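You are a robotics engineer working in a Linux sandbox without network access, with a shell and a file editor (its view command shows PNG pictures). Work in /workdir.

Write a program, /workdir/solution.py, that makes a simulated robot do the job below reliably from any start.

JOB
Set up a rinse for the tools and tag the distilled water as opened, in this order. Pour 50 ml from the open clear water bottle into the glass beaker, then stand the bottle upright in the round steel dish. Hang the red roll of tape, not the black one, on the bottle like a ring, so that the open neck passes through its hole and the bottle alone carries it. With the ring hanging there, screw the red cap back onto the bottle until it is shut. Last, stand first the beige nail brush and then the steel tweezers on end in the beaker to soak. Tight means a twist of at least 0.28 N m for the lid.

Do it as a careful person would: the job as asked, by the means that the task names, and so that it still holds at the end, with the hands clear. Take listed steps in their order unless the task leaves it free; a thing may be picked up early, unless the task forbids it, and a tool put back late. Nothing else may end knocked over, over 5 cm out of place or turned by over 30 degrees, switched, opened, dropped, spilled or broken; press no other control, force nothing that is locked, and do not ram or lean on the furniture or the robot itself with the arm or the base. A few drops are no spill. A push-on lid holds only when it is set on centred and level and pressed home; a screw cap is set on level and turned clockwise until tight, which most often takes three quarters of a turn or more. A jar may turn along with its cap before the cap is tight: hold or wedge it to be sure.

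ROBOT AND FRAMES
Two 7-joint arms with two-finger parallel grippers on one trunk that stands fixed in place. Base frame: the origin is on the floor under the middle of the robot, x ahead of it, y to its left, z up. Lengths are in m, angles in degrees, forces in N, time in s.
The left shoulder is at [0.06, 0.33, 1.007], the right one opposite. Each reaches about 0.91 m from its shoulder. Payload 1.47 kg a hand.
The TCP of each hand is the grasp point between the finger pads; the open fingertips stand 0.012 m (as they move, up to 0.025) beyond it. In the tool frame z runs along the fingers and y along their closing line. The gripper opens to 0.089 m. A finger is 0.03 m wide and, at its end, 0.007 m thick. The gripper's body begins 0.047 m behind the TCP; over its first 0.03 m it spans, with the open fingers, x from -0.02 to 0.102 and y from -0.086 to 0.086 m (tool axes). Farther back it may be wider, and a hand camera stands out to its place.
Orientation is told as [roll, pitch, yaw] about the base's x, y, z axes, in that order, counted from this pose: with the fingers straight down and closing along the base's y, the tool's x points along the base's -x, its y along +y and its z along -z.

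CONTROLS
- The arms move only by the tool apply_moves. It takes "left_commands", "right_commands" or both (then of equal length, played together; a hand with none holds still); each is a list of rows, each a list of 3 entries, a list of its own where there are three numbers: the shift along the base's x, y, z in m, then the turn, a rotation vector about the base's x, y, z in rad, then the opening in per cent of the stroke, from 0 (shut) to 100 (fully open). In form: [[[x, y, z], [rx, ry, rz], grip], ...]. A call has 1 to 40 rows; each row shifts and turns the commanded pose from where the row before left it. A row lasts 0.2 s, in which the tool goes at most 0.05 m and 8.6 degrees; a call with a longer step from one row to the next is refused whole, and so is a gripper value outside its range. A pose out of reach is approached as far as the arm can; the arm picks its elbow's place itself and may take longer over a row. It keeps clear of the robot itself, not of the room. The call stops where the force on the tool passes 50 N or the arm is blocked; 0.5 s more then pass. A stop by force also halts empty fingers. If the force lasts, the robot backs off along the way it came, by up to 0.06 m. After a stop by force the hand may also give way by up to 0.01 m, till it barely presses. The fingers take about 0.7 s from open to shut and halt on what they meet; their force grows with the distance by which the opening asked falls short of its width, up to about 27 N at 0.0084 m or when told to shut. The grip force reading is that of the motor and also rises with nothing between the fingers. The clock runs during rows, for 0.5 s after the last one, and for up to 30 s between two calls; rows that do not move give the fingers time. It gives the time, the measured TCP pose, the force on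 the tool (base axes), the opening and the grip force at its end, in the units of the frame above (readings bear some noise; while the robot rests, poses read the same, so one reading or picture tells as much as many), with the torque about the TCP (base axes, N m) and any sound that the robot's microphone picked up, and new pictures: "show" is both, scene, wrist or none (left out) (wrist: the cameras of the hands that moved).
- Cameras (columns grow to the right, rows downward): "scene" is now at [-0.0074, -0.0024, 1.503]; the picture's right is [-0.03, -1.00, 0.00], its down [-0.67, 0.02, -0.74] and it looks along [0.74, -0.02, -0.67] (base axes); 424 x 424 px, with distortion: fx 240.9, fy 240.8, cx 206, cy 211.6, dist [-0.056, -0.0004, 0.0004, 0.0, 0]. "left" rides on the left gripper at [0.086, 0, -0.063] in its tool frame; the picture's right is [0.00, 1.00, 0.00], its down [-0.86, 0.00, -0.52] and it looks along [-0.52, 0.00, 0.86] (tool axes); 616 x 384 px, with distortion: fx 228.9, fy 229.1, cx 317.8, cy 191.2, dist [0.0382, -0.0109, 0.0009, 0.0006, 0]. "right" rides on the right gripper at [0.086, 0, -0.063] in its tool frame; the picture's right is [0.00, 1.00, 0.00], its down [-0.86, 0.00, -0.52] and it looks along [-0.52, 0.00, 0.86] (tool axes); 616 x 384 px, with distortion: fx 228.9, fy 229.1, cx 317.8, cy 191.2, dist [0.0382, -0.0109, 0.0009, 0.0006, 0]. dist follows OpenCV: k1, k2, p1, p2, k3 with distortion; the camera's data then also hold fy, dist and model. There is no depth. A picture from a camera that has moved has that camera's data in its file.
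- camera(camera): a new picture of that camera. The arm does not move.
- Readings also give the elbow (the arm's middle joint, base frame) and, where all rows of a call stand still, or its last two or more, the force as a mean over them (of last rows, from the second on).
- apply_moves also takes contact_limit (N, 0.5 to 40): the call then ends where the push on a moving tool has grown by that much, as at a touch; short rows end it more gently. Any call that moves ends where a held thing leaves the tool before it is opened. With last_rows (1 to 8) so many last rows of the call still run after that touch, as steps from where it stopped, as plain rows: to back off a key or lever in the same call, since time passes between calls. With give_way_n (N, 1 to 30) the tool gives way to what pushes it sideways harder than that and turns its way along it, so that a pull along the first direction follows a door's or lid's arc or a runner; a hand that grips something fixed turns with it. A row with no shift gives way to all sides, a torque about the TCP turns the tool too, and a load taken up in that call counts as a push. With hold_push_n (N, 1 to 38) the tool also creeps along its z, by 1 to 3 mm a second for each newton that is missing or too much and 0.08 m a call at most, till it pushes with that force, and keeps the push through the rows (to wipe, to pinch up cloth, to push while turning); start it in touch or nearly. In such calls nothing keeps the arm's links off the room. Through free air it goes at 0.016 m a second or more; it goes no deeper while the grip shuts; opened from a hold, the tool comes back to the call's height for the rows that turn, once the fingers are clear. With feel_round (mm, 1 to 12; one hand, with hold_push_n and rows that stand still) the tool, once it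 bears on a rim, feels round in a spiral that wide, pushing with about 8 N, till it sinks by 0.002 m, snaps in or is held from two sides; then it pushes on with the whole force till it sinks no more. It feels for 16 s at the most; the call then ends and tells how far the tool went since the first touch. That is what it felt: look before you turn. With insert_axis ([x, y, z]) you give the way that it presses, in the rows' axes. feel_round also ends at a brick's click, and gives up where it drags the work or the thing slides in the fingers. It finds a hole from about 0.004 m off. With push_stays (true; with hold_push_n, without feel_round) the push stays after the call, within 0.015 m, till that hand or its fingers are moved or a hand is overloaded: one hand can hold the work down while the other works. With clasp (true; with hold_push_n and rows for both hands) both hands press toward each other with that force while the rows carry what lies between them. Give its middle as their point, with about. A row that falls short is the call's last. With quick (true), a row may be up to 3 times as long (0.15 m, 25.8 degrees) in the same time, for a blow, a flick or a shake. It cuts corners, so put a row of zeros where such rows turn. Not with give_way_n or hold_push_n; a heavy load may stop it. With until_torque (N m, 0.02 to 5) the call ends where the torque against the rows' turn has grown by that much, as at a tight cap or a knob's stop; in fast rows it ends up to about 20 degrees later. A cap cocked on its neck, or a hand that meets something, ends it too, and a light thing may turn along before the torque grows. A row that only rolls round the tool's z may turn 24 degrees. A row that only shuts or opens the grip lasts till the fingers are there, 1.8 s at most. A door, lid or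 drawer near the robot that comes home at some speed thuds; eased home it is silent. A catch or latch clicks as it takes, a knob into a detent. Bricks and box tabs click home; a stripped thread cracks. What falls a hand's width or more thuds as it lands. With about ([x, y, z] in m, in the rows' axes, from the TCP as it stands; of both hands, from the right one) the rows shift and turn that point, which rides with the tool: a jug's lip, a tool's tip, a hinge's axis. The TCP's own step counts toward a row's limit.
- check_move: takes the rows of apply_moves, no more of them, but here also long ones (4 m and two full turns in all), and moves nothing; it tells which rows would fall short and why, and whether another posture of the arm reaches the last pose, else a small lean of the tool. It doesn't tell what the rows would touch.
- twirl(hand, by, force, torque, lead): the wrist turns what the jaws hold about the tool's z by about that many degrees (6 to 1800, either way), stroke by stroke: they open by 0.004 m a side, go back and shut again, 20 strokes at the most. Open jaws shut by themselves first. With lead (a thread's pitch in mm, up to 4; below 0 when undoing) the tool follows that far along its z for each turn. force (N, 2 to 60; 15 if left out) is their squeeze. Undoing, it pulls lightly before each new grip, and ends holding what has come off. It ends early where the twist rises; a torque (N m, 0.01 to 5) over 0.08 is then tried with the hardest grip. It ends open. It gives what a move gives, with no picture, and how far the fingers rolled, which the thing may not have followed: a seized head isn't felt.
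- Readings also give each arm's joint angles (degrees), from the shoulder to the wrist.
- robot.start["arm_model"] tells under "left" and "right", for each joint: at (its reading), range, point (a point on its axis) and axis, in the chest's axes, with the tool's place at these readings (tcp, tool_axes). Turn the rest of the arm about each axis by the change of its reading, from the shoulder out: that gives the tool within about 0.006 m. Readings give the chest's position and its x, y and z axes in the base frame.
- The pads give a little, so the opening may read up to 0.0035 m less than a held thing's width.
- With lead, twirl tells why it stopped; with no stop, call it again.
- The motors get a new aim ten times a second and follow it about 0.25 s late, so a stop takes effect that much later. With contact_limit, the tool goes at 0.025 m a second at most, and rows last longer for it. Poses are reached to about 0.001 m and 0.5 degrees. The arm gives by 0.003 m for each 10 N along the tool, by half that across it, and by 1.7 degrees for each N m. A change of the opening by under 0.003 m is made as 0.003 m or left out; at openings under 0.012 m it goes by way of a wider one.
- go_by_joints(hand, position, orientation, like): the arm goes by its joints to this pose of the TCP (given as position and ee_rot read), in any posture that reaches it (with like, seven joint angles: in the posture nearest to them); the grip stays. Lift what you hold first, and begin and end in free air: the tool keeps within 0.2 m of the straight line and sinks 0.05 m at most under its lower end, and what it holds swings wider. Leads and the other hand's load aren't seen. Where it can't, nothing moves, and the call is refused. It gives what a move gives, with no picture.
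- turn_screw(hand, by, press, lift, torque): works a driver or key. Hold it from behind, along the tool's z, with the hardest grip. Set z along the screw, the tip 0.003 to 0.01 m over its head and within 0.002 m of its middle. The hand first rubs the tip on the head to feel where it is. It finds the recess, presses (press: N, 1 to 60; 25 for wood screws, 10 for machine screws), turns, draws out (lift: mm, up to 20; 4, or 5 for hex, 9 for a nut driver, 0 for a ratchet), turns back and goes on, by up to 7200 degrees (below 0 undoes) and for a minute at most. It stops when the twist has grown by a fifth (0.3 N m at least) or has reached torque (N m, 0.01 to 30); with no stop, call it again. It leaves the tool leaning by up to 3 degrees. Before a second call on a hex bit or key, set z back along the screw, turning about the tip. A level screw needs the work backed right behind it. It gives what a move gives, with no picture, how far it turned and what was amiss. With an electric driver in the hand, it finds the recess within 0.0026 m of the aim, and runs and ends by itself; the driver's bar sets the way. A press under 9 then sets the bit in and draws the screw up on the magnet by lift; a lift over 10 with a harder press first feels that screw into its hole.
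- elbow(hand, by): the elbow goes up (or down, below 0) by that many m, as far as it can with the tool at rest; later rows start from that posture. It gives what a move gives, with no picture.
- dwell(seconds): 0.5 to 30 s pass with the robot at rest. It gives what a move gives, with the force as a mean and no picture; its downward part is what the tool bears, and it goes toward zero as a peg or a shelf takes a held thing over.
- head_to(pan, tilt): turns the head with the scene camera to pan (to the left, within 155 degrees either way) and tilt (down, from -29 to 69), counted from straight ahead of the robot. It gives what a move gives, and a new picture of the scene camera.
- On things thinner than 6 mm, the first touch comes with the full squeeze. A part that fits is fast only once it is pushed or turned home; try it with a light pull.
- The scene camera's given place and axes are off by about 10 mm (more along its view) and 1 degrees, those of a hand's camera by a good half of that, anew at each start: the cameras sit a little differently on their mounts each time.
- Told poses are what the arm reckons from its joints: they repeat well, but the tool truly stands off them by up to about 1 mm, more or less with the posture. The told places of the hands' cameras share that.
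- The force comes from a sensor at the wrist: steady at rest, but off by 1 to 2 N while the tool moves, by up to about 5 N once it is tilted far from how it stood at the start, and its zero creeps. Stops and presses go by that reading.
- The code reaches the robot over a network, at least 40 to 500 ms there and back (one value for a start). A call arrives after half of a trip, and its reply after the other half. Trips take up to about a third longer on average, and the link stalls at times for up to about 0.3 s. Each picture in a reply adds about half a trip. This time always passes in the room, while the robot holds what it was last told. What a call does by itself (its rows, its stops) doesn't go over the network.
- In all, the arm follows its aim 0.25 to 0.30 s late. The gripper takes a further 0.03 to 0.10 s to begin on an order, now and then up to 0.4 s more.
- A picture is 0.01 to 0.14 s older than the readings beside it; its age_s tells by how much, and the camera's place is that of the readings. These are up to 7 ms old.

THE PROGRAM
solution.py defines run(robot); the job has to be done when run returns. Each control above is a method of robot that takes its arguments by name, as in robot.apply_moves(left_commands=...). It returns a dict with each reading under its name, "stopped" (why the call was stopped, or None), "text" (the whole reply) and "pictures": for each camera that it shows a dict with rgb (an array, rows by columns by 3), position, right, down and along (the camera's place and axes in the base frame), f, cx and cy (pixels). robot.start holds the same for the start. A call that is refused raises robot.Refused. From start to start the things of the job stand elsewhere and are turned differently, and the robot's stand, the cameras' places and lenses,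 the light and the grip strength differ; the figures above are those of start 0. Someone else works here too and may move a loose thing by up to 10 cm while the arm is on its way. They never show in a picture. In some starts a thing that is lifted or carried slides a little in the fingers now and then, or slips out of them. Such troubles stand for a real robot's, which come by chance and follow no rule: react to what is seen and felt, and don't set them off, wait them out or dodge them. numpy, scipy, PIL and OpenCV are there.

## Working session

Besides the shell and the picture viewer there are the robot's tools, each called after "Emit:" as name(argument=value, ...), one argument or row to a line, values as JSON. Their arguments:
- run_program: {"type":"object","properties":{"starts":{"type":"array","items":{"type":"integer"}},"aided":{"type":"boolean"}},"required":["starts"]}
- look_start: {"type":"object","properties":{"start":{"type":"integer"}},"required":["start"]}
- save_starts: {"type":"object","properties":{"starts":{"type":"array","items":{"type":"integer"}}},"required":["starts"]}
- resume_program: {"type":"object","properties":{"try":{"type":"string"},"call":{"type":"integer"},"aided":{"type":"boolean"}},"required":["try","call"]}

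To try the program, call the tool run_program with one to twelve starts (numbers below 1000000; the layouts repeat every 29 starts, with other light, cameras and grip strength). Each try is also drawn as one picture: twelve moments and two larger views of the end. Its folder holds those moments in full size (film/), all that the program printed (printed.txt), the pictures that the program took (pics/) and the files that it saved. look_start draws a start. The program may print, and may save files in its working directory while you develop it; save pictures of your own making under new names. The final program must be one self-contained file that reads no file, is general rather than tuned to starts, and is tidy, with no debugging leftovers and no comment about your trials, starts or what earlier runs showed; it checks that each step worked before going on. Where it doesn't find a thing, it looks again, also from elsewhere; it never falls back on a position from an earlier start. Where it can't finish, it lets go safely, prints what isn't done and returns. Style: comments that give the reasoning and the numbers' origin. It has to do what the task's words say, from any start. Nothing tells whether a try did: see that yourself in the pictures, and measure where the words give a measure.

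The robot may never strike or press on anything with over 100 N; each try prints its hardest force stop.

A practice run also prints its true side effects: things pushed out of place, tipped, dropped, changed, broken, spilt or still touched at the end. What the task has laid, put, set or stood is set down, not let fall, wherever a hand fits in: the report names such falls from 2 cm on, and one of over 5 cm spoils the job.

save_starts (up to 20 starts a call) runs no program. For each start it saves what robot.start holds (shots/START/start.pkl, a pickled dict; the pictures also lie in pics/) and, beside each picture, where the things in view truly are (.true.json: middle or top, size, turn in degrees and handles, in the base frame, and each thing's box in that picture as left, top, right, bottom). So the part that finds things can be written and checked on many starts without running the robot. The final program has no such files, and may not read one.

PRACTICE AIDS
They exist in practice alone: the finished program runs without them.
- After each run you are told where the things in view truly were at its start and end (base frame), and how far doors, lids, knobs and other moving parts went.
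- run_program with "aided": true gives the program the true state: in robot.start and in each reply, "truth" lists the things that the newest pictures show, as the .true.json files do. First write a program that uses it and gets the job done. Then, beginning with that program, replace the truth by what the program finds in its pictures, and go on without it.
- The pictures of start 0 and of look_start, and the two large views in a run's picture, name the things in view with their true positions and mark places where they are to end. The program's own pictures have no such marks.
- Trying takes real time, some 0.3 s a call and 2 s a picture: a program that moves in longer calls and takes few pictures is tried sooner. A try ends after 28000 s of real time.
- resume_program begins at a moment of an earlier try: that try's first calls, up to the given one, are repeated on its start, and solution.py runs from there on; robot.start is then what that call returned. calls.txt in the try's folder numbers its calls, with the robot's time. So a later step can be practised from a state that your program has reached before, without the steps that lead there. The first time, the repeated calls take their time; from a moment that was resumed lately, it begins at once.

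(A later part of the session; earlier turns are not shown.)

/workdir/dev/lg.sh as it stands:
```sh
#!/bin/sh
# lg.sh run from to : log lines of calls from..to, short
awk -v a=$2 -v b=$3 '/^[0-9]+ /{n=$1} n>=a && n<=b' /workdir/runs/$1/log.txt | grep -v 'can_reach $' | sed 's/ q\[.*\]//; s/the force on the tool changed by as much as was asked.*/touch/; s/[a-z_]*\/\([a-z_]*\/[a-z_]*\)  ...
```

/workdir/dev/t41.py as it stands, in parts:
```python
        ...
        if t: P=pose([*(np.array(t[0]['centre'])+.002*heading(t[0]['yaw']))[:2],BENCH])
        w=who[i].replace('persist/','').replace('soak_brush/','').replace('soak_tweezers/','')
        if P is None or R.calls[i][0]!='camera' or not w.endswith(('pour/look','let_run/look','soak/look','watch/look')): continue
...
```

Emit:
run_program(
  starts=[248,257,249,250,251,252,253,254],
)

```text
start 248: the program ran to its end; ended at 379 s after 189 calls; force stops 0; side effects: none; picture: runs/020_start248/film.png
truly, at the start (base frame, m): distilled water bottle middle [0.629, -0.031, 0.871], turned 123.0 degrees; lab beaker middle [0.693, -0.254, 0.797], turned -67.0 degrees; parts dish top [0.665, 0.22, 0.764], turned -90.0 degrees; insulating tape middle [0.61, 0.558, 0.759], turned 15.0 degrees; nail brush middle [0.62, -0.457, 0.767], turned 40.0 degrees; beaker top [0.694, -0.255, 0.754], turned -67.0 degrees; tweezers middle [0.529, -0.26, 0.754], turned 88.0 degrees; lid middle [0.57, 0.12, 0.761], turned -90.0 degrees
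truly, at the end (base frame, m): distilled water bottle middle [0.664, 0.22, 0.885], turned 134.0 degrees; lab beaker middle [0.693, -0.254, 0.797], turned -67.0 degrees; parts dish top [0.665, 0.22, 0.764], turned -90.0 degrees; insulating tape middle [0.664, 0.219, 0.975], turned 14.0 degrees; nail brush middle [0.696, -0.249, 0.801], turned -111.0 degrees; beaker top [0.694, -0.255, 0.754], turned -67.0 degrees; tweezers middle [0.683, -0.277, 0.814], turned 60.0 degrees; lid middle [0.664, 0.22, 1.0], turned 168.0 degrees; insulating tape middle [0.625, 0.46, 0.759], turned -90.0 degrees; soldering iron middle [0.823, 0.422, 0.788], turned -90.0 degrees; steel parts dish middle [0.665, 0.22, 0.771], turned -90.0 degrees; rechargeable battery middle [0.791, -0.484, 0.757], turned -76.0 degrees; rechargeable battery middle [0.798, -0.406, 0.757], turned -81.0 degrees; rechargeable battery middle [0.812, -0.445, 0.757], turned -98.0 degrees; rechargeable battery middle [0.806, -0.523, 0.757], turned -101.0 degrees; iron stand middle [0.822, 0.417, 0.773], turned -90.0 degrees
truly, parts that move: soldering station switch turns from 0 (shut) to 44 (open) degrees: -0 at the start, -0 to -0 on the way, -0 at the end; copy socket jaw slides from 0 (shut) to 5 (open) mm: 0 at the start, 0 to 0 on the way, 0 at the end; tester dial turns from 0 (shut) to 180 (open) degrees: 0 at the start, 0 to 0 on the way, 0 at the end; first charger bay spring slides from 0 (shut) to 4 (open) mm: -0 at the start, -0 to -0 on the way, -0 at the end; write button slides from 0 (shut) to 3 (open) mm: -0 at the start, -0 to -0 on the way, -0 at the end; check button slides from 0 (shut) to 3 (open) mm: -0 at the start, -0 to -0 on the way, -0 at the end; tester bay spring slides from 0 (shut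) to 4 (open) mm: -0 at the start, -0 to -0 on the way, -0 at the end; copy socket lever turns from 0 (shut) to 80 (open) degrees: 0 at the start, 0 to 0 on the way, 0 at the end
poured 53 ml
LEVEL [0.6955, -0.255, 0.75]
done

start 257: the program ran to its end; ended at 462 s after 220 calls; force stops 0; side effects: none; picture: runs/020_start257/film.png
truly, at the start (base frame, m): distilled water bottle middle [0.57, 0.049, 0.871], turned -80.0 degrees; lab beaker middle [0.539, -0.079, 0.797], turned -52.0 degrees; parts dish top [0.615, 0.36, 0.764], turned -88.0 degrees; insulating tape middle [0.529, 0.588, 0.759], turned 1.0 degrees; nail brush middle [0.699, -0.252, 0.767], turned -38.0 degrees; tweezers middle [0.552, -0.341, 0.754], turned 31.0 degrees
truly, at the end (base frame, m): distilled water bottle middle [0.618, 0.362, 0.885], turned -69.0 degrees; lab beaker middle [0.539, -0.079, 0.797], turned -52.0 degrees; parts dish top [0.615, 0.36, 0.764], turned -88.0 degrees; insulating tape middle [0.618, 0.362, 0.975], turned -39.0 degrees; nail brush middle [0.542, -0.072, 0.801], turned -103.0 degrees; beaker top [0.54, -0.08, 0.754], turned -52.0 degrees; tweezers middle [0.522, -0.089, 0.81], turned -47.0 degrees; lid middle [0.618, 0.362, 1.0], turned -176.0 degrees; steel parts dish middle [0.615, 0.36, 0.771], turned -88.0 degrees; insulating tape middle [0.625, 0.51, 0.759], turned -90.0 degrees; soldering iron middle [0.822, 0.472, 0.788], turned -90.0 degrees; rechargeable battery middle [0.791, -0.434, 0.757], turned -76.0 degrees; rechargeable battery middle [0.806, -0.473, 0.757], turned -101.0 degrees; rechargeable battery middle [0.798, -0.356, 0.757], turned -81.0 degrees; rechargeable battery middle [0.812, -0.395, 0.757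], turned -98.0 degrees; iron stand middle [0.822, 0.468, 0.773], turned -90.0 degrees
truly, parts that move: tester dial turns from 0 (shut) to 180 (open) degrees: 0 at the start, 0 to 0 on the way, 0 at the end; copy socket jaw slides from 0 (shut) to 5 (open) mm: 0 at the start, 0 to 0 on the way, 0 at the end; check button slides from 0 (shut) to 3 (open) mm: -0 at the start, -0 to -0 on the way, -0 at the end; write button slides from 0 (shut) to 3 (open) mm: -0 at the start, -0 to -0 on the way, -0 at the end; second charger bay spring slides from 0 (shut) to 4 (open) mm: -0 at the start, -0 to -0 on the way, -0 at the end; first charger bay spring slides from 0 (shut) to 4 (open) mm: -0 at the start, -0 to -0 on the way, -0 at the end; tester bay spring slides from 0 (shut) to 4 (open) mm: -0 at the start, -0 to -0 on the way, -0 at the end; fume fan switch turns from 0 (shut) to 44 (open) degrees: -0 at the start, -0 to -0 on the way, -0 at the end
poured 51 ml
LEVEL [0.5384, -0.0797, 0.75]
hang the red tape on the bottle: the red tape had been moved
done

start 249: the program ran to its end; ended at 336 s after 207 calls; force stops 0; side effects: none; picture: runs/020_start249/film.png
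truly, at the start (base frame, m): distilled water bottle middle [0.602, -0.012, 0.871], turned 60.0 degrees; lab beaker middle [0.718, -0.141, 0.797], turned -84.0 degrees; parts dish top [0.665, 0.22, 0.764], turned -90.0 degrees; insulating tape middle [0.531, 0.355, 0.759], turned -24.0 degrees; nail brush middle [0.739, -0.32, 0.767], turned -20.0 degrees; beaker top [0.718, -0.143, 0.754], turned -84.0 degrees; tweezers middle [0.686, -0.435, 0.754], turned -155.0 degrees
truly, at the end (base frame, m): distilled water bottle middle [0.67, 0.218, 0.885], turned 61.0 degrees; lab beaker middle [0.718, -0.141, 0.797], turned -84.0 degrees; insulating tape middle [0.671, 0.217, 0.975], turned -59.0 degrees; nail brush middle [0.717, -0.134, 0.801], turned -103.0 degrees; beaker top [0.718, -0.143, 0.754], turned -84.0 degrees; tweezers middle [0.706, -0.155, 0.808], turned -28.0 degrees; lid middle [0.67, 0.218, 1.0], turned -173.0 degrees; insulating tape middle [0.625, 0.46, 0.759], turned -90.0 degrees; soldering iron middle [0.823, 0.422, 0.788], turned -90.0 degrees; steel parts dish middle [0.665, 0.22, 0.771], turned -90.0 degrees; rechargeable battery middle [0.791, -0.484, 0.757], turned -76.0 degrees; rechargeable battery middle [0.798, -0.406, 0.757], turned -81.0 degrees; rechargeable battery middle [0.812, -0.445, 0.757], turned -98.0 degrees; rechargeable battery middle [0.806, -0.523, 0.757], turned -101.0 degrees; iron stand middle [0.822, 0.417, 0.773], turned -90.0 degrees; second charger bay spring middle [0.846, -0.356, 0.784], slid to -0.0 (shut 0.0, open 0.004)
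truly, parts that move: soldering station switch turns from 0 (shut) to 44 (open) degrees: -0 at the start, -0 to -0 on the way, -0 at the end; copy socket jaw slides from 0 (shut) to 5 (open) mm: 0 at the start, 0 to 0 on the way, 0 at the end; tester dial turns from 0 (shut) to 180 (open) degrees: 0 at the start, 0 to 0 on the way, 0 at the end; first charger bay spring slides from 0 (shut) to 4 (open) mm: -0 at the start, -0 to -0 on the way, -0 at the end; check button slides from 0 (shut) to 3 (open) mm: -0 at the start, -0 to -0 on the way, -0 at the end; copy socket lever turns from 0 (shut) to 80 (open) degrees: 0 at the start, 0 to 0 on the way, 0 at the end; write button slides from 0 (shut) to 3 (open) mm: -0 at the start, -0 to -0 on the way, -0 at the end; tester bay spring slides from 0 (shut) to 4 (open) mm: -0 at the start, -0 to -0 on the way, -0 at the end
poured 53 ml
level the right hand has no free way level
done

start 250: the program ran to its end; ended at 477 s after 234 calls; force stops 0; side effects: none; picture: runs/020_start250/film.png
truly, at the start (base frame, m): distilled water bottle middle [0.689, 0.099, 0.871], turned 123.0 degrees; lab beaker middle [0.72, -0.1, 0.797], turned -159.0 degrees; parts dish top [0.573, 0.288, 0.764], turned 90.0 degrees; insulating tape middle [0.545, 0.441, 0.759], turned 92.0 degrees; nail brush middle [0.712, -0.308, 0.767], turned -45.0 degrees; beaker top [0.718, -0.1, 0.754], turned -159.0 degrees; tweezers middle [0.564, -0.361, 0.754], turned -67.0 degrees; lid middle [0.57, 0.12, 0.761], turned -90.0 degrees
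truly, at the end (base frame, m): distilled water bottle middle [0.573, 0.288, 0.885], turned 155.0 degrees; lab beaker middle [0.72, -0.1, 0.797], turned -159.0 degrees; insulating tape middle [0.573, 0.288, 0.975], turned 35.0 degrees; nail brush middle [0.72, -0.094, 0.801], turned 59.0 degrees; beaker top [0.718, -0.1, 0.754], turned -159.0 degrees; lid middle [0.573, 0.288, 1.0], turned 52.0 degrees; insulating tape middle [0.625, 0.46, 0.759], turned -90.0 degrees; steel parts dish middle [0.573, 0.288, 0.771], turned 90.0 degrees; soldering iron middle [0.823, 0.422, 0.788], turned -90.0 degrees; rechargeable battery middle [0.791, -0.484, 0.757], turned -76.0 degrees; rechargeable battery middle [0.798, -0.406, 0.757], turned -81.0 degrees; rechargeable battery middle [0.812, -0.445, 0.757], turned -98.0 degrees; rechargeable battery middle [0.806, -0.523, 0.757], turned -101.0 degrees; iron stand middle [0.822, 0.417, 0.773], turned -90.0 degrees; second charger bay spring middle [0.846, -0.356, 0.784], slid to -0.0 (shut 0.0, open 0.004); first charger bay spring middle [0.846, -0.314, 0.784], slid to -0.0 (shut 0.0, open 0.004)
truly, parts that move: soldering station switch turns from 0 (shut) to 44 (open) degrees: -0 at the start, -0 to -0 on the way, -0 at the end; tester dial turns from 0 (shut) to 180 (open) degrees: 0 at the start, 0 to 0 on the way, 0 at the end; write button slides from 0 (shut) to 3 (open) mm: -0 at the start, -0 to -0 on the way, -0 at the end; tester bay spring slides from 0 (shut) to 4 (open) mm: -0 at the start, -0 to -0 on the way, -0 at the end; eraser timer dial turns from 0 (shut) to 270 (open) degrees: 0 at the start, 0 to 0 on the way, 0 at the end; check button slides from 0 (shut) to 3 (open) mm: -0 at the start, -0 to -0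 on the way, -0 at the end; copy socket lever turns from 0 (shut) to 80 (open) degrees: 0 at the start, 0 to 0 on the way, 0 at the end; copy socket jaw slides from 0 (shut) to 5 (open) mm: 0 at the start, 0 to 0 on the way, 0 at the end
poured 52 ml
level the right hand has no free way level
screw the cap on: the cap did not screw down level and tight
screw the cap on: the cap did not screw down level and tight
stand the nail brush in the beaker: the nail brush had been moved
stand the nail brush in the beaker: the nail brush had been moved
done

start 251: the program ran to its end; ended at 353 s after 192 calls; force stops 0; side effects: none; picture: runs/020_start251/film.png
truly, at the start (base frame, m): distilled water bottle middle [0.596, -0.015, 0.871], turned 170.0 degrees; lab beaker middle [0.63, -0.128, 0.797], turned -119.0 degrees; parts dish top [0.597, 0.279, 0.764], turned -81.0 degrees; insulating tape middle [0.535, 0.482, 0.759], turned 176.0 degrees; nail brush middle [0.728, -0.107, 0.767], turned 116.0 degrees; tweezers middle [0.549, -0.455, 0.754], turned -164.0 degrees
truly, at the end (base frame, m): distilled water bottle middle [0.602, 0.276, 0.885], turned -167.0 degrees; lab beaker middle [0.63, -0.128, 0.797], turned -119.0 degrees; parts dish top [0.597, 0.279, 0.764], turned -81.0 degrees; insulating tape middle [0.604, 0.275, 0.975], turned 107.0 degrees; nail brush middle [0.625, -0.122, 0.801], turned 93.0 degrees; beaker top [0.629, -0.129, 0.754], turned -119.0 degrees; tweezers middle [0.632, -0.154, 0.814], turned 76.0 degrees; lid middle [0.602, 0.276, 1.0], turned 140.0 degrees; insulating tape middle [0.625, 0.46, 0.759], turned -90.0 degrees; steel parts dish middle [0.597, 0.279, 0.771], turned -81.0 degrees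; soldering iron middle [0.823, 0.422, 0.788], turned -90.0 degrees; rechargeable battery middle [0.791, -0.484, 0.757], turned -76.0 degrees; rechargeable battery middle [0.798, -0.406, 0.757], turned -81.0 degrees; rechargeable battery middle [0.812, -0.445, 0.757], turned -98.0 degrees; iron stand middle [0.822, 0.417, 0.773], turned -90.0 degrees; rechargeable battery middle [0.806, -0.523, 0.757], turned -101.0 degrees
truly, parts that move: soldering station switch turns from 0 (shut) to 44 (open) degrees: -0 at the start, -0 to -0 on the way, -0 at the end; copy socket jaw slides from 0 (shut) to 5 (open) mm: 0 at the start, 0 to 0 on the way, 0 at the end; tester dial turns from 0 (shut) to 180 (open) degrees: 0 at the start, 0 to 0 on the way, 0 at the end; tester bay spring slides from 0 (shut) to 4 (open) mm: -0 at the start, -0 to -0 on the way, -0 at the end; copy socket lever turns from 0 (shut) to 80 (open) degrees: 0 at the start, 0 to 0 on the way, 0 at the end; write button slides from 0 (shut) to 3 (open) mm: -0 at the start, -0 to -0 on the way, -0 at the end; check button slides from 0 (shut) to 3 (open) mm: -0 at the start, -0 to -0 on the way, -0 at the end; top desk pedestal drawer slides from 0 (shut) to 455 (open) mm: 0 at the start, 0 to 0 on the way, 0 at the end
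poured 53 ml
LEVEL [0.6292, -0.129, 0.75]
done

start 252: the program ran to its end; ended at 312 s after 190 calls; force stops 0; side effects: none; picture: runs/020_start252/film.png
truly, at the start (base frame, m): distilled water bottle middle [0.711, -0.003, 0.871], turned -83.0 degrees; lab beaker middle [0.597, -0.224, 0.797], turned -101.0 degrees; parts dish top [0.598, 0.303, 0.764], turned 163.0 degrees; insulating tape middle [0.531, 0.513, 0.759], turned 106.0 degrees; nail brush middle [0.719, -0.214, 0.767], turned -109.0 degrees; beaker top [0.597, -0.226, 0.754], turned -101.0 degrees; tweezers middle [0.592, -0.047, 0.754], turned 64.0 degrees
truly, at the end (base frame, m): distilled water bottle middle [0.602, 0.301, 0.885], turned -53.0 degrees; lab beaker middle [0.597, -0.224, 0.797], turned -101.0 degrees; parts dish top [0.598, 0.303, 0.764], turned 163.0 degrees; insulating tape middle [0.603, 0.301, 0.975], turned 37.0 degrees; nail brush middle [0.596, -0.221, 0.801], turned 99.0 degrees; beaker top [0.597, -0.226, 0.754], turned -101.0 degrees; tweezers middle [0.593, -0.251, 0.814], turned 30.0 degrees; lid middle [0.602, 0.301, 1.0], turned -177.0 degrees; insulating tape middle [0.625, 0.46, 0.759], turned -90.0 degrees; steel parts dish middle [0.598, 0.303, 0.771], turned 163.0 degrees; soldering iron middle [0.823, 0.422, 0.788], turned -90.0 degrees; rechargeable battery middle [0.791, -0.484, 0.757], turned -76.0 degrees; rechargeable battery middle [0.798, -0.406, 0.757], turned -81.0 degrees; rechargeable battery middle [0.812, -0.445, 0.757], turned -98.0 degrees; rechargeable battery middle [0.806, -0.523, 0.757], turned -101.0 degrees; iron stand middle [0.822, 0.417, 0.773], turned -90.0 degrees
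truly, parts that move: soldering station switch turns from 0 (shut) to 44 (open) degrees: -0 at the start, -0 to -0 on the way, -0 at the end; copy socket jaw slides from 0 (shut) to 5 (open) mm: 0 at the start, 0 to 0 on the way, 0 at the end; tester dial turns from 0 (shut) to 180 (open) degrees: 0 at the start, 0 to 0 on the way, 0 at the end; tester bay spring slides from 0 (shut) to 4 (open) mm: -0 at the start, -0 to -0 on the way, -0 at the end; check button slides from 0 (shut) to 3 (open) mm: -0 at the start, -0 to -0 on the way, -0 at the end; eraser timer dial turns from 0 (shut) to 270 (open) degrees: 0 at the start, 0 to 0 on the way, 0 at the end; copy socket lever turns from 0 (shut) to 80 (open) degrees: 0 at the start, 0 to 0 on the way, 0 at the end; top desk pedestal drawer slides from 0 (shut) to 455 (open) mm: 0 at the start, 0 to 0 on the way, 0 at the end
poured 50 ml
LEVEL [0.5956, -0.2255, 0.75]
done

start 253: the program ran to its end; ended at 320 s after 191 calls; force stops 0; side effects: none; picture: runs/020_start253/film.png
truly, at the start (base frame, m): distilled water bottle middle [0.667, -0.096, 0.871], turned 61.0 degrees; lab beaker middle [0.623, -0.205, 0.797], turned 74.0 degrees; parts dish top [0.585, 0.286, 0.764], turned 174.0 degrees; insulating tape middle [0.595, 0.568, 0.759], turned 111.0 degrees; nail brush middle [0.486, -0.149, 0.767], turned 147.0 degrees; beaker top [0.624, -0.203, 0.754], turned 74.0 degrees; tweezers middle [0.489, -0.309, 0.754], turned 84.0 degrees
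truly, at the end (base frame, m): distilled water bottle middle [0.586, 0.286, 0.885], turned 101.0 degrees; lab beaker middle [0.624, -0.205, 0.797], turned 74.0 degrees; parts dish top [0.585, 0.286, 0.764], turned 174.0 degrees; insulating tape middle [0.585, 0.288, 0.975], turned 133.0 degrees; nail brush middle [0.629, -0.196, 0.801], turned 58.0 degrees; beaker top [0.624, -0.203, 0.754], turned 74.0 degrees; tweezers middle [0.608, -0.209, 0.808], turned -50.0 degrees; lid middle [0.586, 0.286, 1.0], turned -179.0 degrees; insulating tape middle [0.575, 0.46, 0.759], turned -90.0 degrees; steel parts dish middle [0.585, 0.286, 0.771], turned 174.0 degrees; soldering iron middle [0.773, 0.422, 0.788], turned -90.0 degrees; rechargeable battery middle [0.741, -0.484, 0.757], turned -76.0 degrees; rechargeable battery middle [0.748, -0.406, 0.757], turned -81.0 degrees; rechargeable battery middle [0.762, -0.445, 0.757], turned -98.0 degrees; iron stand middle [0.772, 0.417, 0.773], turned -90.0 degrees; rechargeable battery middle [0.756, -0.523, 0.757], turned -101.0 degrees
truly, parts that move: soldering station switch turns from 0 (shut) to 44 (open) degrees: -0 at the start, -0 to -0 on the way, -0 at the end; copy socket jaw slides from 0 (shut) to 5 (open) mm: 0 at the start, 0 to 0 on the way, 0 at the end; tester dial turns from 0 (shut) to 180 (open) degrees: 0 at the start, 0 to 0 on the way, 0 at the end; first charger bay spring slides from 0 (shut) to 4 (open) mm: -0 at the start, -0 to -0 on the way, -0 at the end; tester bay spring slides from 0 (shut) to 4 (open) mm: -0 at the start, -0 to -0 on the way, -0 at the end; write button slides from 0 (shut) to 3 (open) mm: -0 at the start, -0 to -0 on the way, -0 at the end; check button slides from 0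 (shut) to 3 (open) mm: -0 at the start, -0 to -0 on the way, -0 at the end; copy socket lever turns from 0 (shut) to 80 (open) degrees: 0 at the start, 0 to 0 on the way, 0 at the end
poured 50 ml
LEVEL [0.6232, -0.2034, 0.75]
done

start 254: the program ran to its end; ended at 387 s after 198 calls; force stops 0; side effects: none; picture: runs/020_start254/film.png
truly, at the start (base frame, m): distilled water bottle middle [0.485, -0.033, 0.871], turned 68.0 degrees; lab beaker middle [0.545, -0.28, 0.797], turned -51.0 degrees; parts dish top [0.615, 0.17, 0.764], turned -90.0 degrees; insulating tape middle [0.575, 0.309, 0.759], turned -91.0 degrees; nail brush middle [0.535, -0.427, 0.767], turned 109.0 degrees; beaker top [0.546, -0.281, 0.754], turned -51.0 degrees; tweezers middle [0.52, -0.15, 0.754], turned 25.0 degrees
truly, at the end (base frame, m): distilled water bottle middle [0.616, 0.175, 0.885], turned 65.0 degrees; lab beaker middle [0.545, -0.28, 0.797], turned -51.0 degrees; insulating tape middle [0.615, 0.175, 0.975], turned -85.0 degrees; nail brush middle [0.547, -0.275, 0.801], turned -92.0 degrees; beaker top [0.546, -0.281, 0.754], turned -51.0 degrees; tweezers middle [0.543, -0.306, 0.814], turned 80.0 degrees; lid middle [0.616, 0.176, 1.0], turned 154.0 degrees; insulating tape middle [0.575, 0.41, 0.759], turned -90.0 degrees; soldering iron middle [0.773, 0.372, 0.788], turned -90.0 degrees; rechargeable battery middle [0.748, -0.456, 0.757], turned -81.0 degrees; rechargeable battery middle [0.741, -0.534, 0.757], turned -76.0 degrees; first charger bay spring middle [0.796, -0.364, 0.784], slid to -0.0 (shut 0.0, open 0.004); rechargeable battery middle [0.762, -0.495, 0.757], turned -98.0 degrees; iron stand middle [0.772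, 0.367, 0.773], turned -90.0 degrees; rechargeable battery middle [0.756, -0.573, 0.757], turned -101.0 degrees; tester bay spring middle [0.766, -0.24, 0.784], slid to -0.0 (shut 0.0, open 0.004)
truly, parts that move: soldering station switch turns from 0 (shut) to 44 (open) degrees: -0 at the start, -0 to -0 on the way, -0 at the end; temperature dial turns from 0 (shut) to 270 (open) degrees: 0 at the start, 0 to 0 on the way, 0 at the end; copy socket jaw slides from 0 (shut) to 5 (open) mm: 0 at the start, 0 to 0 on the way, 0 at the end; write button slides from 0 (shut) to 3 (open) mm: -0 at the start, -0 to -0 on the way, -0 at the end; tester dial turns from 0 (shut) to 180 (open) degrees: 0 at the start, 0 to 0 on the way, 0 at the end; tester bay spring slides from 0 (shut) to 4 (open) mm: -0 at the start, -0 to -0 on the way, -0 at the end; fume fan switch turns from 0 (shut) to 44 (open) degrees: -0 at the start, -0 to -0 on the way, -0 at the end; copy socket lever turns from 0 (shut) to 80 (open) degrees: 0 at the start, 0 to 0 on the way, 0 at the end
poured 52 ml
LEVEL [0.5469, -0.2803, 0.75]
stand the nail brush in the beaker: the beaker had been moved
stand the nail brush in the beaker: the beaker had been moved
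done
```

```bash
cd /workdir; grep -n '>>>' runs/020_start250/log.txt runs/020_start254/log.txt | cut -c1-140; n=$(grep -m1 'bring_to_neck' <(grep screw_cap runs/020_start250/log.txt) | cut -d' ' -f1); W=170 dev/lg.sh 020_start250 $n $((n+72)) | grep -v 'fit beaker\|cand b' | sed 's/persist\///; s/screw_cap\///' | cut -c1-175 | grep 'tighten\|touch\|>>>\|STOP\|fit cap\|seize\|heard'
```

```text
runs/020_start250/log.txt:167:>>> poured 52 ml
runs/020_start250/log.txt:192:>>> level the right hand has no free way level
runs/020_start250/log.txt:291:>>> screw the cap on: the cap did not screw down level and tight
runs/020_start250/log.txt:329:>>> screw the cap on: the cap did not screw down level and tight
runs/020_start250/log.txt:395:>>> stand the nail brush in the beaker: the nail brush had been moved
runs/020_start250/log.txt:405:>>> stand the nail brush in the beaker: the nail brush had been moved
runs/020_start250/log.txt:537:>>> done
runs/020_start254/log.txt:164:>>> poured 52 ml
runs/020_start254/log.txt:196:>>> LEVEL [0.5469, -0.2803, 0.75]
runs/020_start254/log.txt:327:>>> stand the nail brush in the beaker: the beaker had been moved
runs/020_start254/log.txt:379:>>> stand the nail brush in the beaker: the beaker had been moved
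runs/020_start254/log.txt:495:>>> done
      fit cap 0.93 at (540.4,252.2,1058.3) lean 0.1 d(-0.0,0.0,0.0)
      fit cap 1.00 at (540.7,254.2,1059.7) lean 0.1 d(0.4,2.0,1.4)
      fit cap 1.00 at (540.7,254.1,1059.6) lean 0.8 d(0.2,1.8,1.3)
      fit cap 1.00 at (540.7,254.1,1059.6) lean 0.0 d(-0.0,0.0,0.0)
      fit cap 1.00 at (540.8,254.3,1059.8) lean 0.0 d(0.1,0.2,0.2)
      fit cap 1.00 at (540.8,254.2,1059.7) lean 0.7 d(-0.0,0.0,0.1)
122 186.7 hold_bottle/touch r (574.1,285.7,873.7) x^0.0 w88.4 F[1.4,-0.1,0.5]
123 189.2 seize/move r (574.5,286.4,874.2) x^0.0 w68.6 F[1.5,-0.2,0.6]
      fit cap 1.00 at (540.8,254.4,1059.8) lean 0.0 d(-0.0,-0.0,0.0)
      fit cap 1.00 at (540.7,254.2,1059.7) lean 0.0 d(-0.1,-0.1,-0.1)
      fit cap 1.00 at (540.6,254.2,1059.6) lean 1.0 d(-0.3,-0.3,-0.3)
      fit cap 0.96 at (576.5,287.2,1026.8) lean 0.0 d(0.0,0.0,-0.0)
      fit cap 0.96 at (576.7,287.3,1026.7) lean 0.0 d(0.3,0.0,-0.1)
      fit cap 0.96 at (576.7,287.2,1026.5) lean 0.8 d(0.1,-0.1,-0.3)
128 193.3 lower_on_neck/touch l (576.0,284.8,1040.6) x^89.8 w34.0 F[-0.2,0.3,0.1] STOP stopped in row 4 (left hand): touch
129 201.2 screw_cap l (573.9,287.2,1025.2) x^90.2 w34.0 F[0.1,-0.4,0.5] STOP stopped in row 2 (left hand): it sank and bears again, or is held from two sides; the
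130 227.6 tighten l (573.9,287.6,1022.3) x^90.4 w51.2 F[0.4,-0.1,0.0] rolled 253.0 strokes 4 STOP the twist at the wrist rose to the torque asked for
131 0.0 tighten left
      fit cap 0.92 at (578.9,290.2,1002.8) lean 7.1 d(1.1,2.2,3.9)
132 251.2 tighten l (574.5,288.3,1031.0) x^90.5 w34.3 F[0.0,0.0,-0.1] rolled -320.0 strokes 3 STOP it has come off its thread and is still held
>>> screw the cap on: the cap did not screw down level and tight
      fit cap 1.00 at (551.6,244.2,1058.0) lean 0.2 d(-0.0,0.0,-0.0)
      fit cap 1.00 at (551.0,243.1,1056.5) lean 0.2 d(-0.7,-1.1,-1.4)
      fit cap 1.00 at (551.0,243.3,1056.7) lean 1.3 d(-0.5,-0.8,-1.2)
      fit cap 1.00 at (551.1,243.1,1056.5) lean 0.2 d(0.0,0.0,-0.0)
      fit cap 1.00 at (551.1,243.3,1056.5) lean 0.2 d(0.1,0.2,0.0)
      fit cap 1.00 at (551.2,243.5,1056.7) lean 1.3 d(0.2,0.5,0.2)
143 268.5 hold_bottle/touch r (575.2,287.5,874.2) x^0.0 w88.4 F[1.4,0.3,0.4]
144 270.3 seize/move r (575.0,287.4,874.1) x^0.0 w68.6 F[1.4,-0.2,0.4]
      fit cap 1.00 at (551.1,243.3,1056.5) lean 0.2 d(-0.0,0.0,0.0)
      fit cap 1.00 at (551.0,243.3,1056.4) lean 0.2 d(-0.1,-0.1,-0.1)
      fit cap 1.00 at (551.1,243.4,1056.6) lean 1.2 d(0.0,0.2,0.1)
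      fit cap 0.91 at (576.9,288.7,1026.7) lean 0.1 d(0.0,-0.0,0.0)
      fit cap 0.91 at (577.3,288.9,1027.2) lean 0.1 d(0.3,0.2,0.6)
      fit cap 0.91 at (577.3,289.0,1027.3) lean 0.8 d(0.4,0.4,0.7)
149 274.6 lower_on_neck/touch l (577.4,285.8,1041.2) x^90.2 w34.3 F[-0.3,0.3,0.8] STOP stopped in row 5 (left hand): touch
150 282.0 screw_cap l (576.4,288.7,1026.2) x^91.2 w34.3 F[-0.2,-0.1,0.6] STOP stopped in row 2 (left hand): it sank and bears again, or is held from two sides; th
151 309.0 tighten l (576.3,287.9,1023.6) x^91.2 w51.5 F[0.1,0.2,-0.1] rolled 247.0 strokes 4 STOP the twist at the wrist rose to the torque asked for
152 0.0 tighten left
      fit cap 0.92 at (579.3,292.0,1002.6) lean 7.1 d(1.4,3.1,3.6)
153 333.0 tighten l (576.4,289.3,1032.7) x^90.1 w34.3 F[0.0,0.2,-0.1] rolled -300.0 strokes 3 STOP it has come off its thread and is still held
>>> screw the cap on: the cap did not screw down level and tight
      fit cap 1.00 at (540.7,252.5,1057.6) lean 0.3 d(0.0,0.0,-0.0)
      fit cap 1.00 at (540.7,252.8,1056.8) lean 0.3 d(0.1,0.3,-0.8)
      fit cap 1.00 at (540.7,252.8,1056.8) lean 0.3 d(0.1,0.3,-0.8)
      fit cap 1.00 at (541.2,253.1,1056.9) lean 0.3 d(-0.0,0.0,-0.0)
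      fit cap 1.00 at (541.0,253.0,1056.7) lean 0.3 d(-0.2,-0.1,-0.3)
      fit cap 1.00 at (541.0,253.0,1056.7) lean 0.4 d(-0.2,-0.1,-0.3)
164 349.9 hold_bottle/touch r (572.8,288.8,873.1) x^0.1 w88.4 F[1.6,0.1,0.4]
165 351.5 seize/move r (573.1,288.6,873.5) x^0.0 w68.6 F[1.5,0.0,0.7]
      fit cap 1.00 at (540.9,253.0,1056.7) lean 0.3 d(0.0,0.0,-0.0)
      fit cap 1.00 at (540.9,253.1,1056.6) lean 0.3 d(-0.0,0.1,-0.1)
      fit cap 1.00 at (540.8,253.1,1056.5) lean 0.5 d(-0.1,-0.0,-0.1)
      fit cap 0.93 at (572.7,290.3,1026.6) lean 0.3 d(-0.0,-0.0,0.0)
      fit cap 0.96 at (573.0,290.3,1027.1) lean 0.3 d(0.3,-0.0,0.5)
      fit cap 0.96 at (573.0,290.3,1027.2) lean 1.0 d(0.4,0.1,0.6)
170 357.4 lower_on_neck/touch l (573.0,287.9,1027.3) x^89.9 w34.3 F[0.2,0.4,0.4] STOP stopped in row 13 (left hand): touch
171 383.9 tighten l (573.0,288.7,1024.8) x^89.9 w51.5 F[0.4,0.5,0.1] rolled 252.0 strokes 4 STOP the twist at the wrist rose to the torque asked for
172 0.0 tighten left
      fit cap 0.92 at (577.0,291.3,1002.4) lean 5.6 d(3.5,1.0,3.5)
>>> stand the nail brush in the beaker: the nail brush had been moved
>>> stand the nail brush in the beaker: the nail brush had been moved
```

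View /workdir/runs/020_start250/film.png

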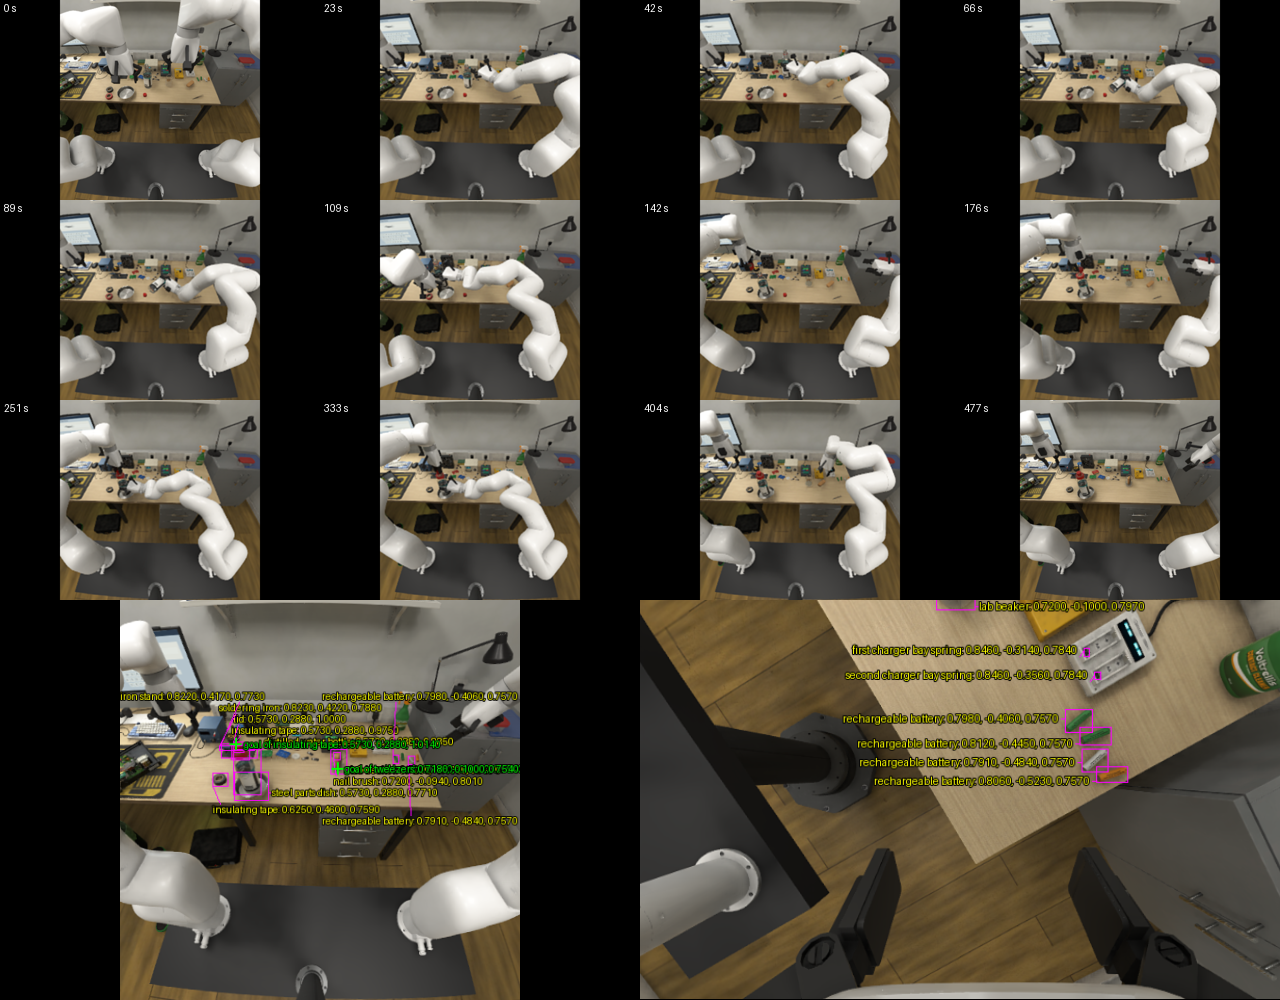

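```bash
cd /workdir; ls; ls runs | tail -20; wc -l src/*.py; cat build.sh
```

```text
build.sh
dev
pics
runs
shots
solution.py
src
start0
tab.py
v
018_start224
018_start225
018_start226
018_start227
019_start228
019_start229
019_start230
019_start231
019_start244
019_start245
019_start246
019_start247
020_start248
020_start249
020_start250
020_start251
020_start252
020_start253
020_start254
020_start257
   141 src/a_base.py
   280 src/b_camera.py
   379 src/c_find.py
   353 src/d_arm.py
   542 src/e_hand.py
   499 src/f_job.py
  2194 total
#!/bin/sh
# ./build.sh dev -> with the logging wrapper; ./build.sh -> the final program
cd /workdir; cat src/*.py > solution.py
[ "$1" = dev ] && cat dev/wrap.py >> solution.py
python3 -c "import ast;ast.parse(open('/workdir/solution.py').read())"; wc -l solution.py
```

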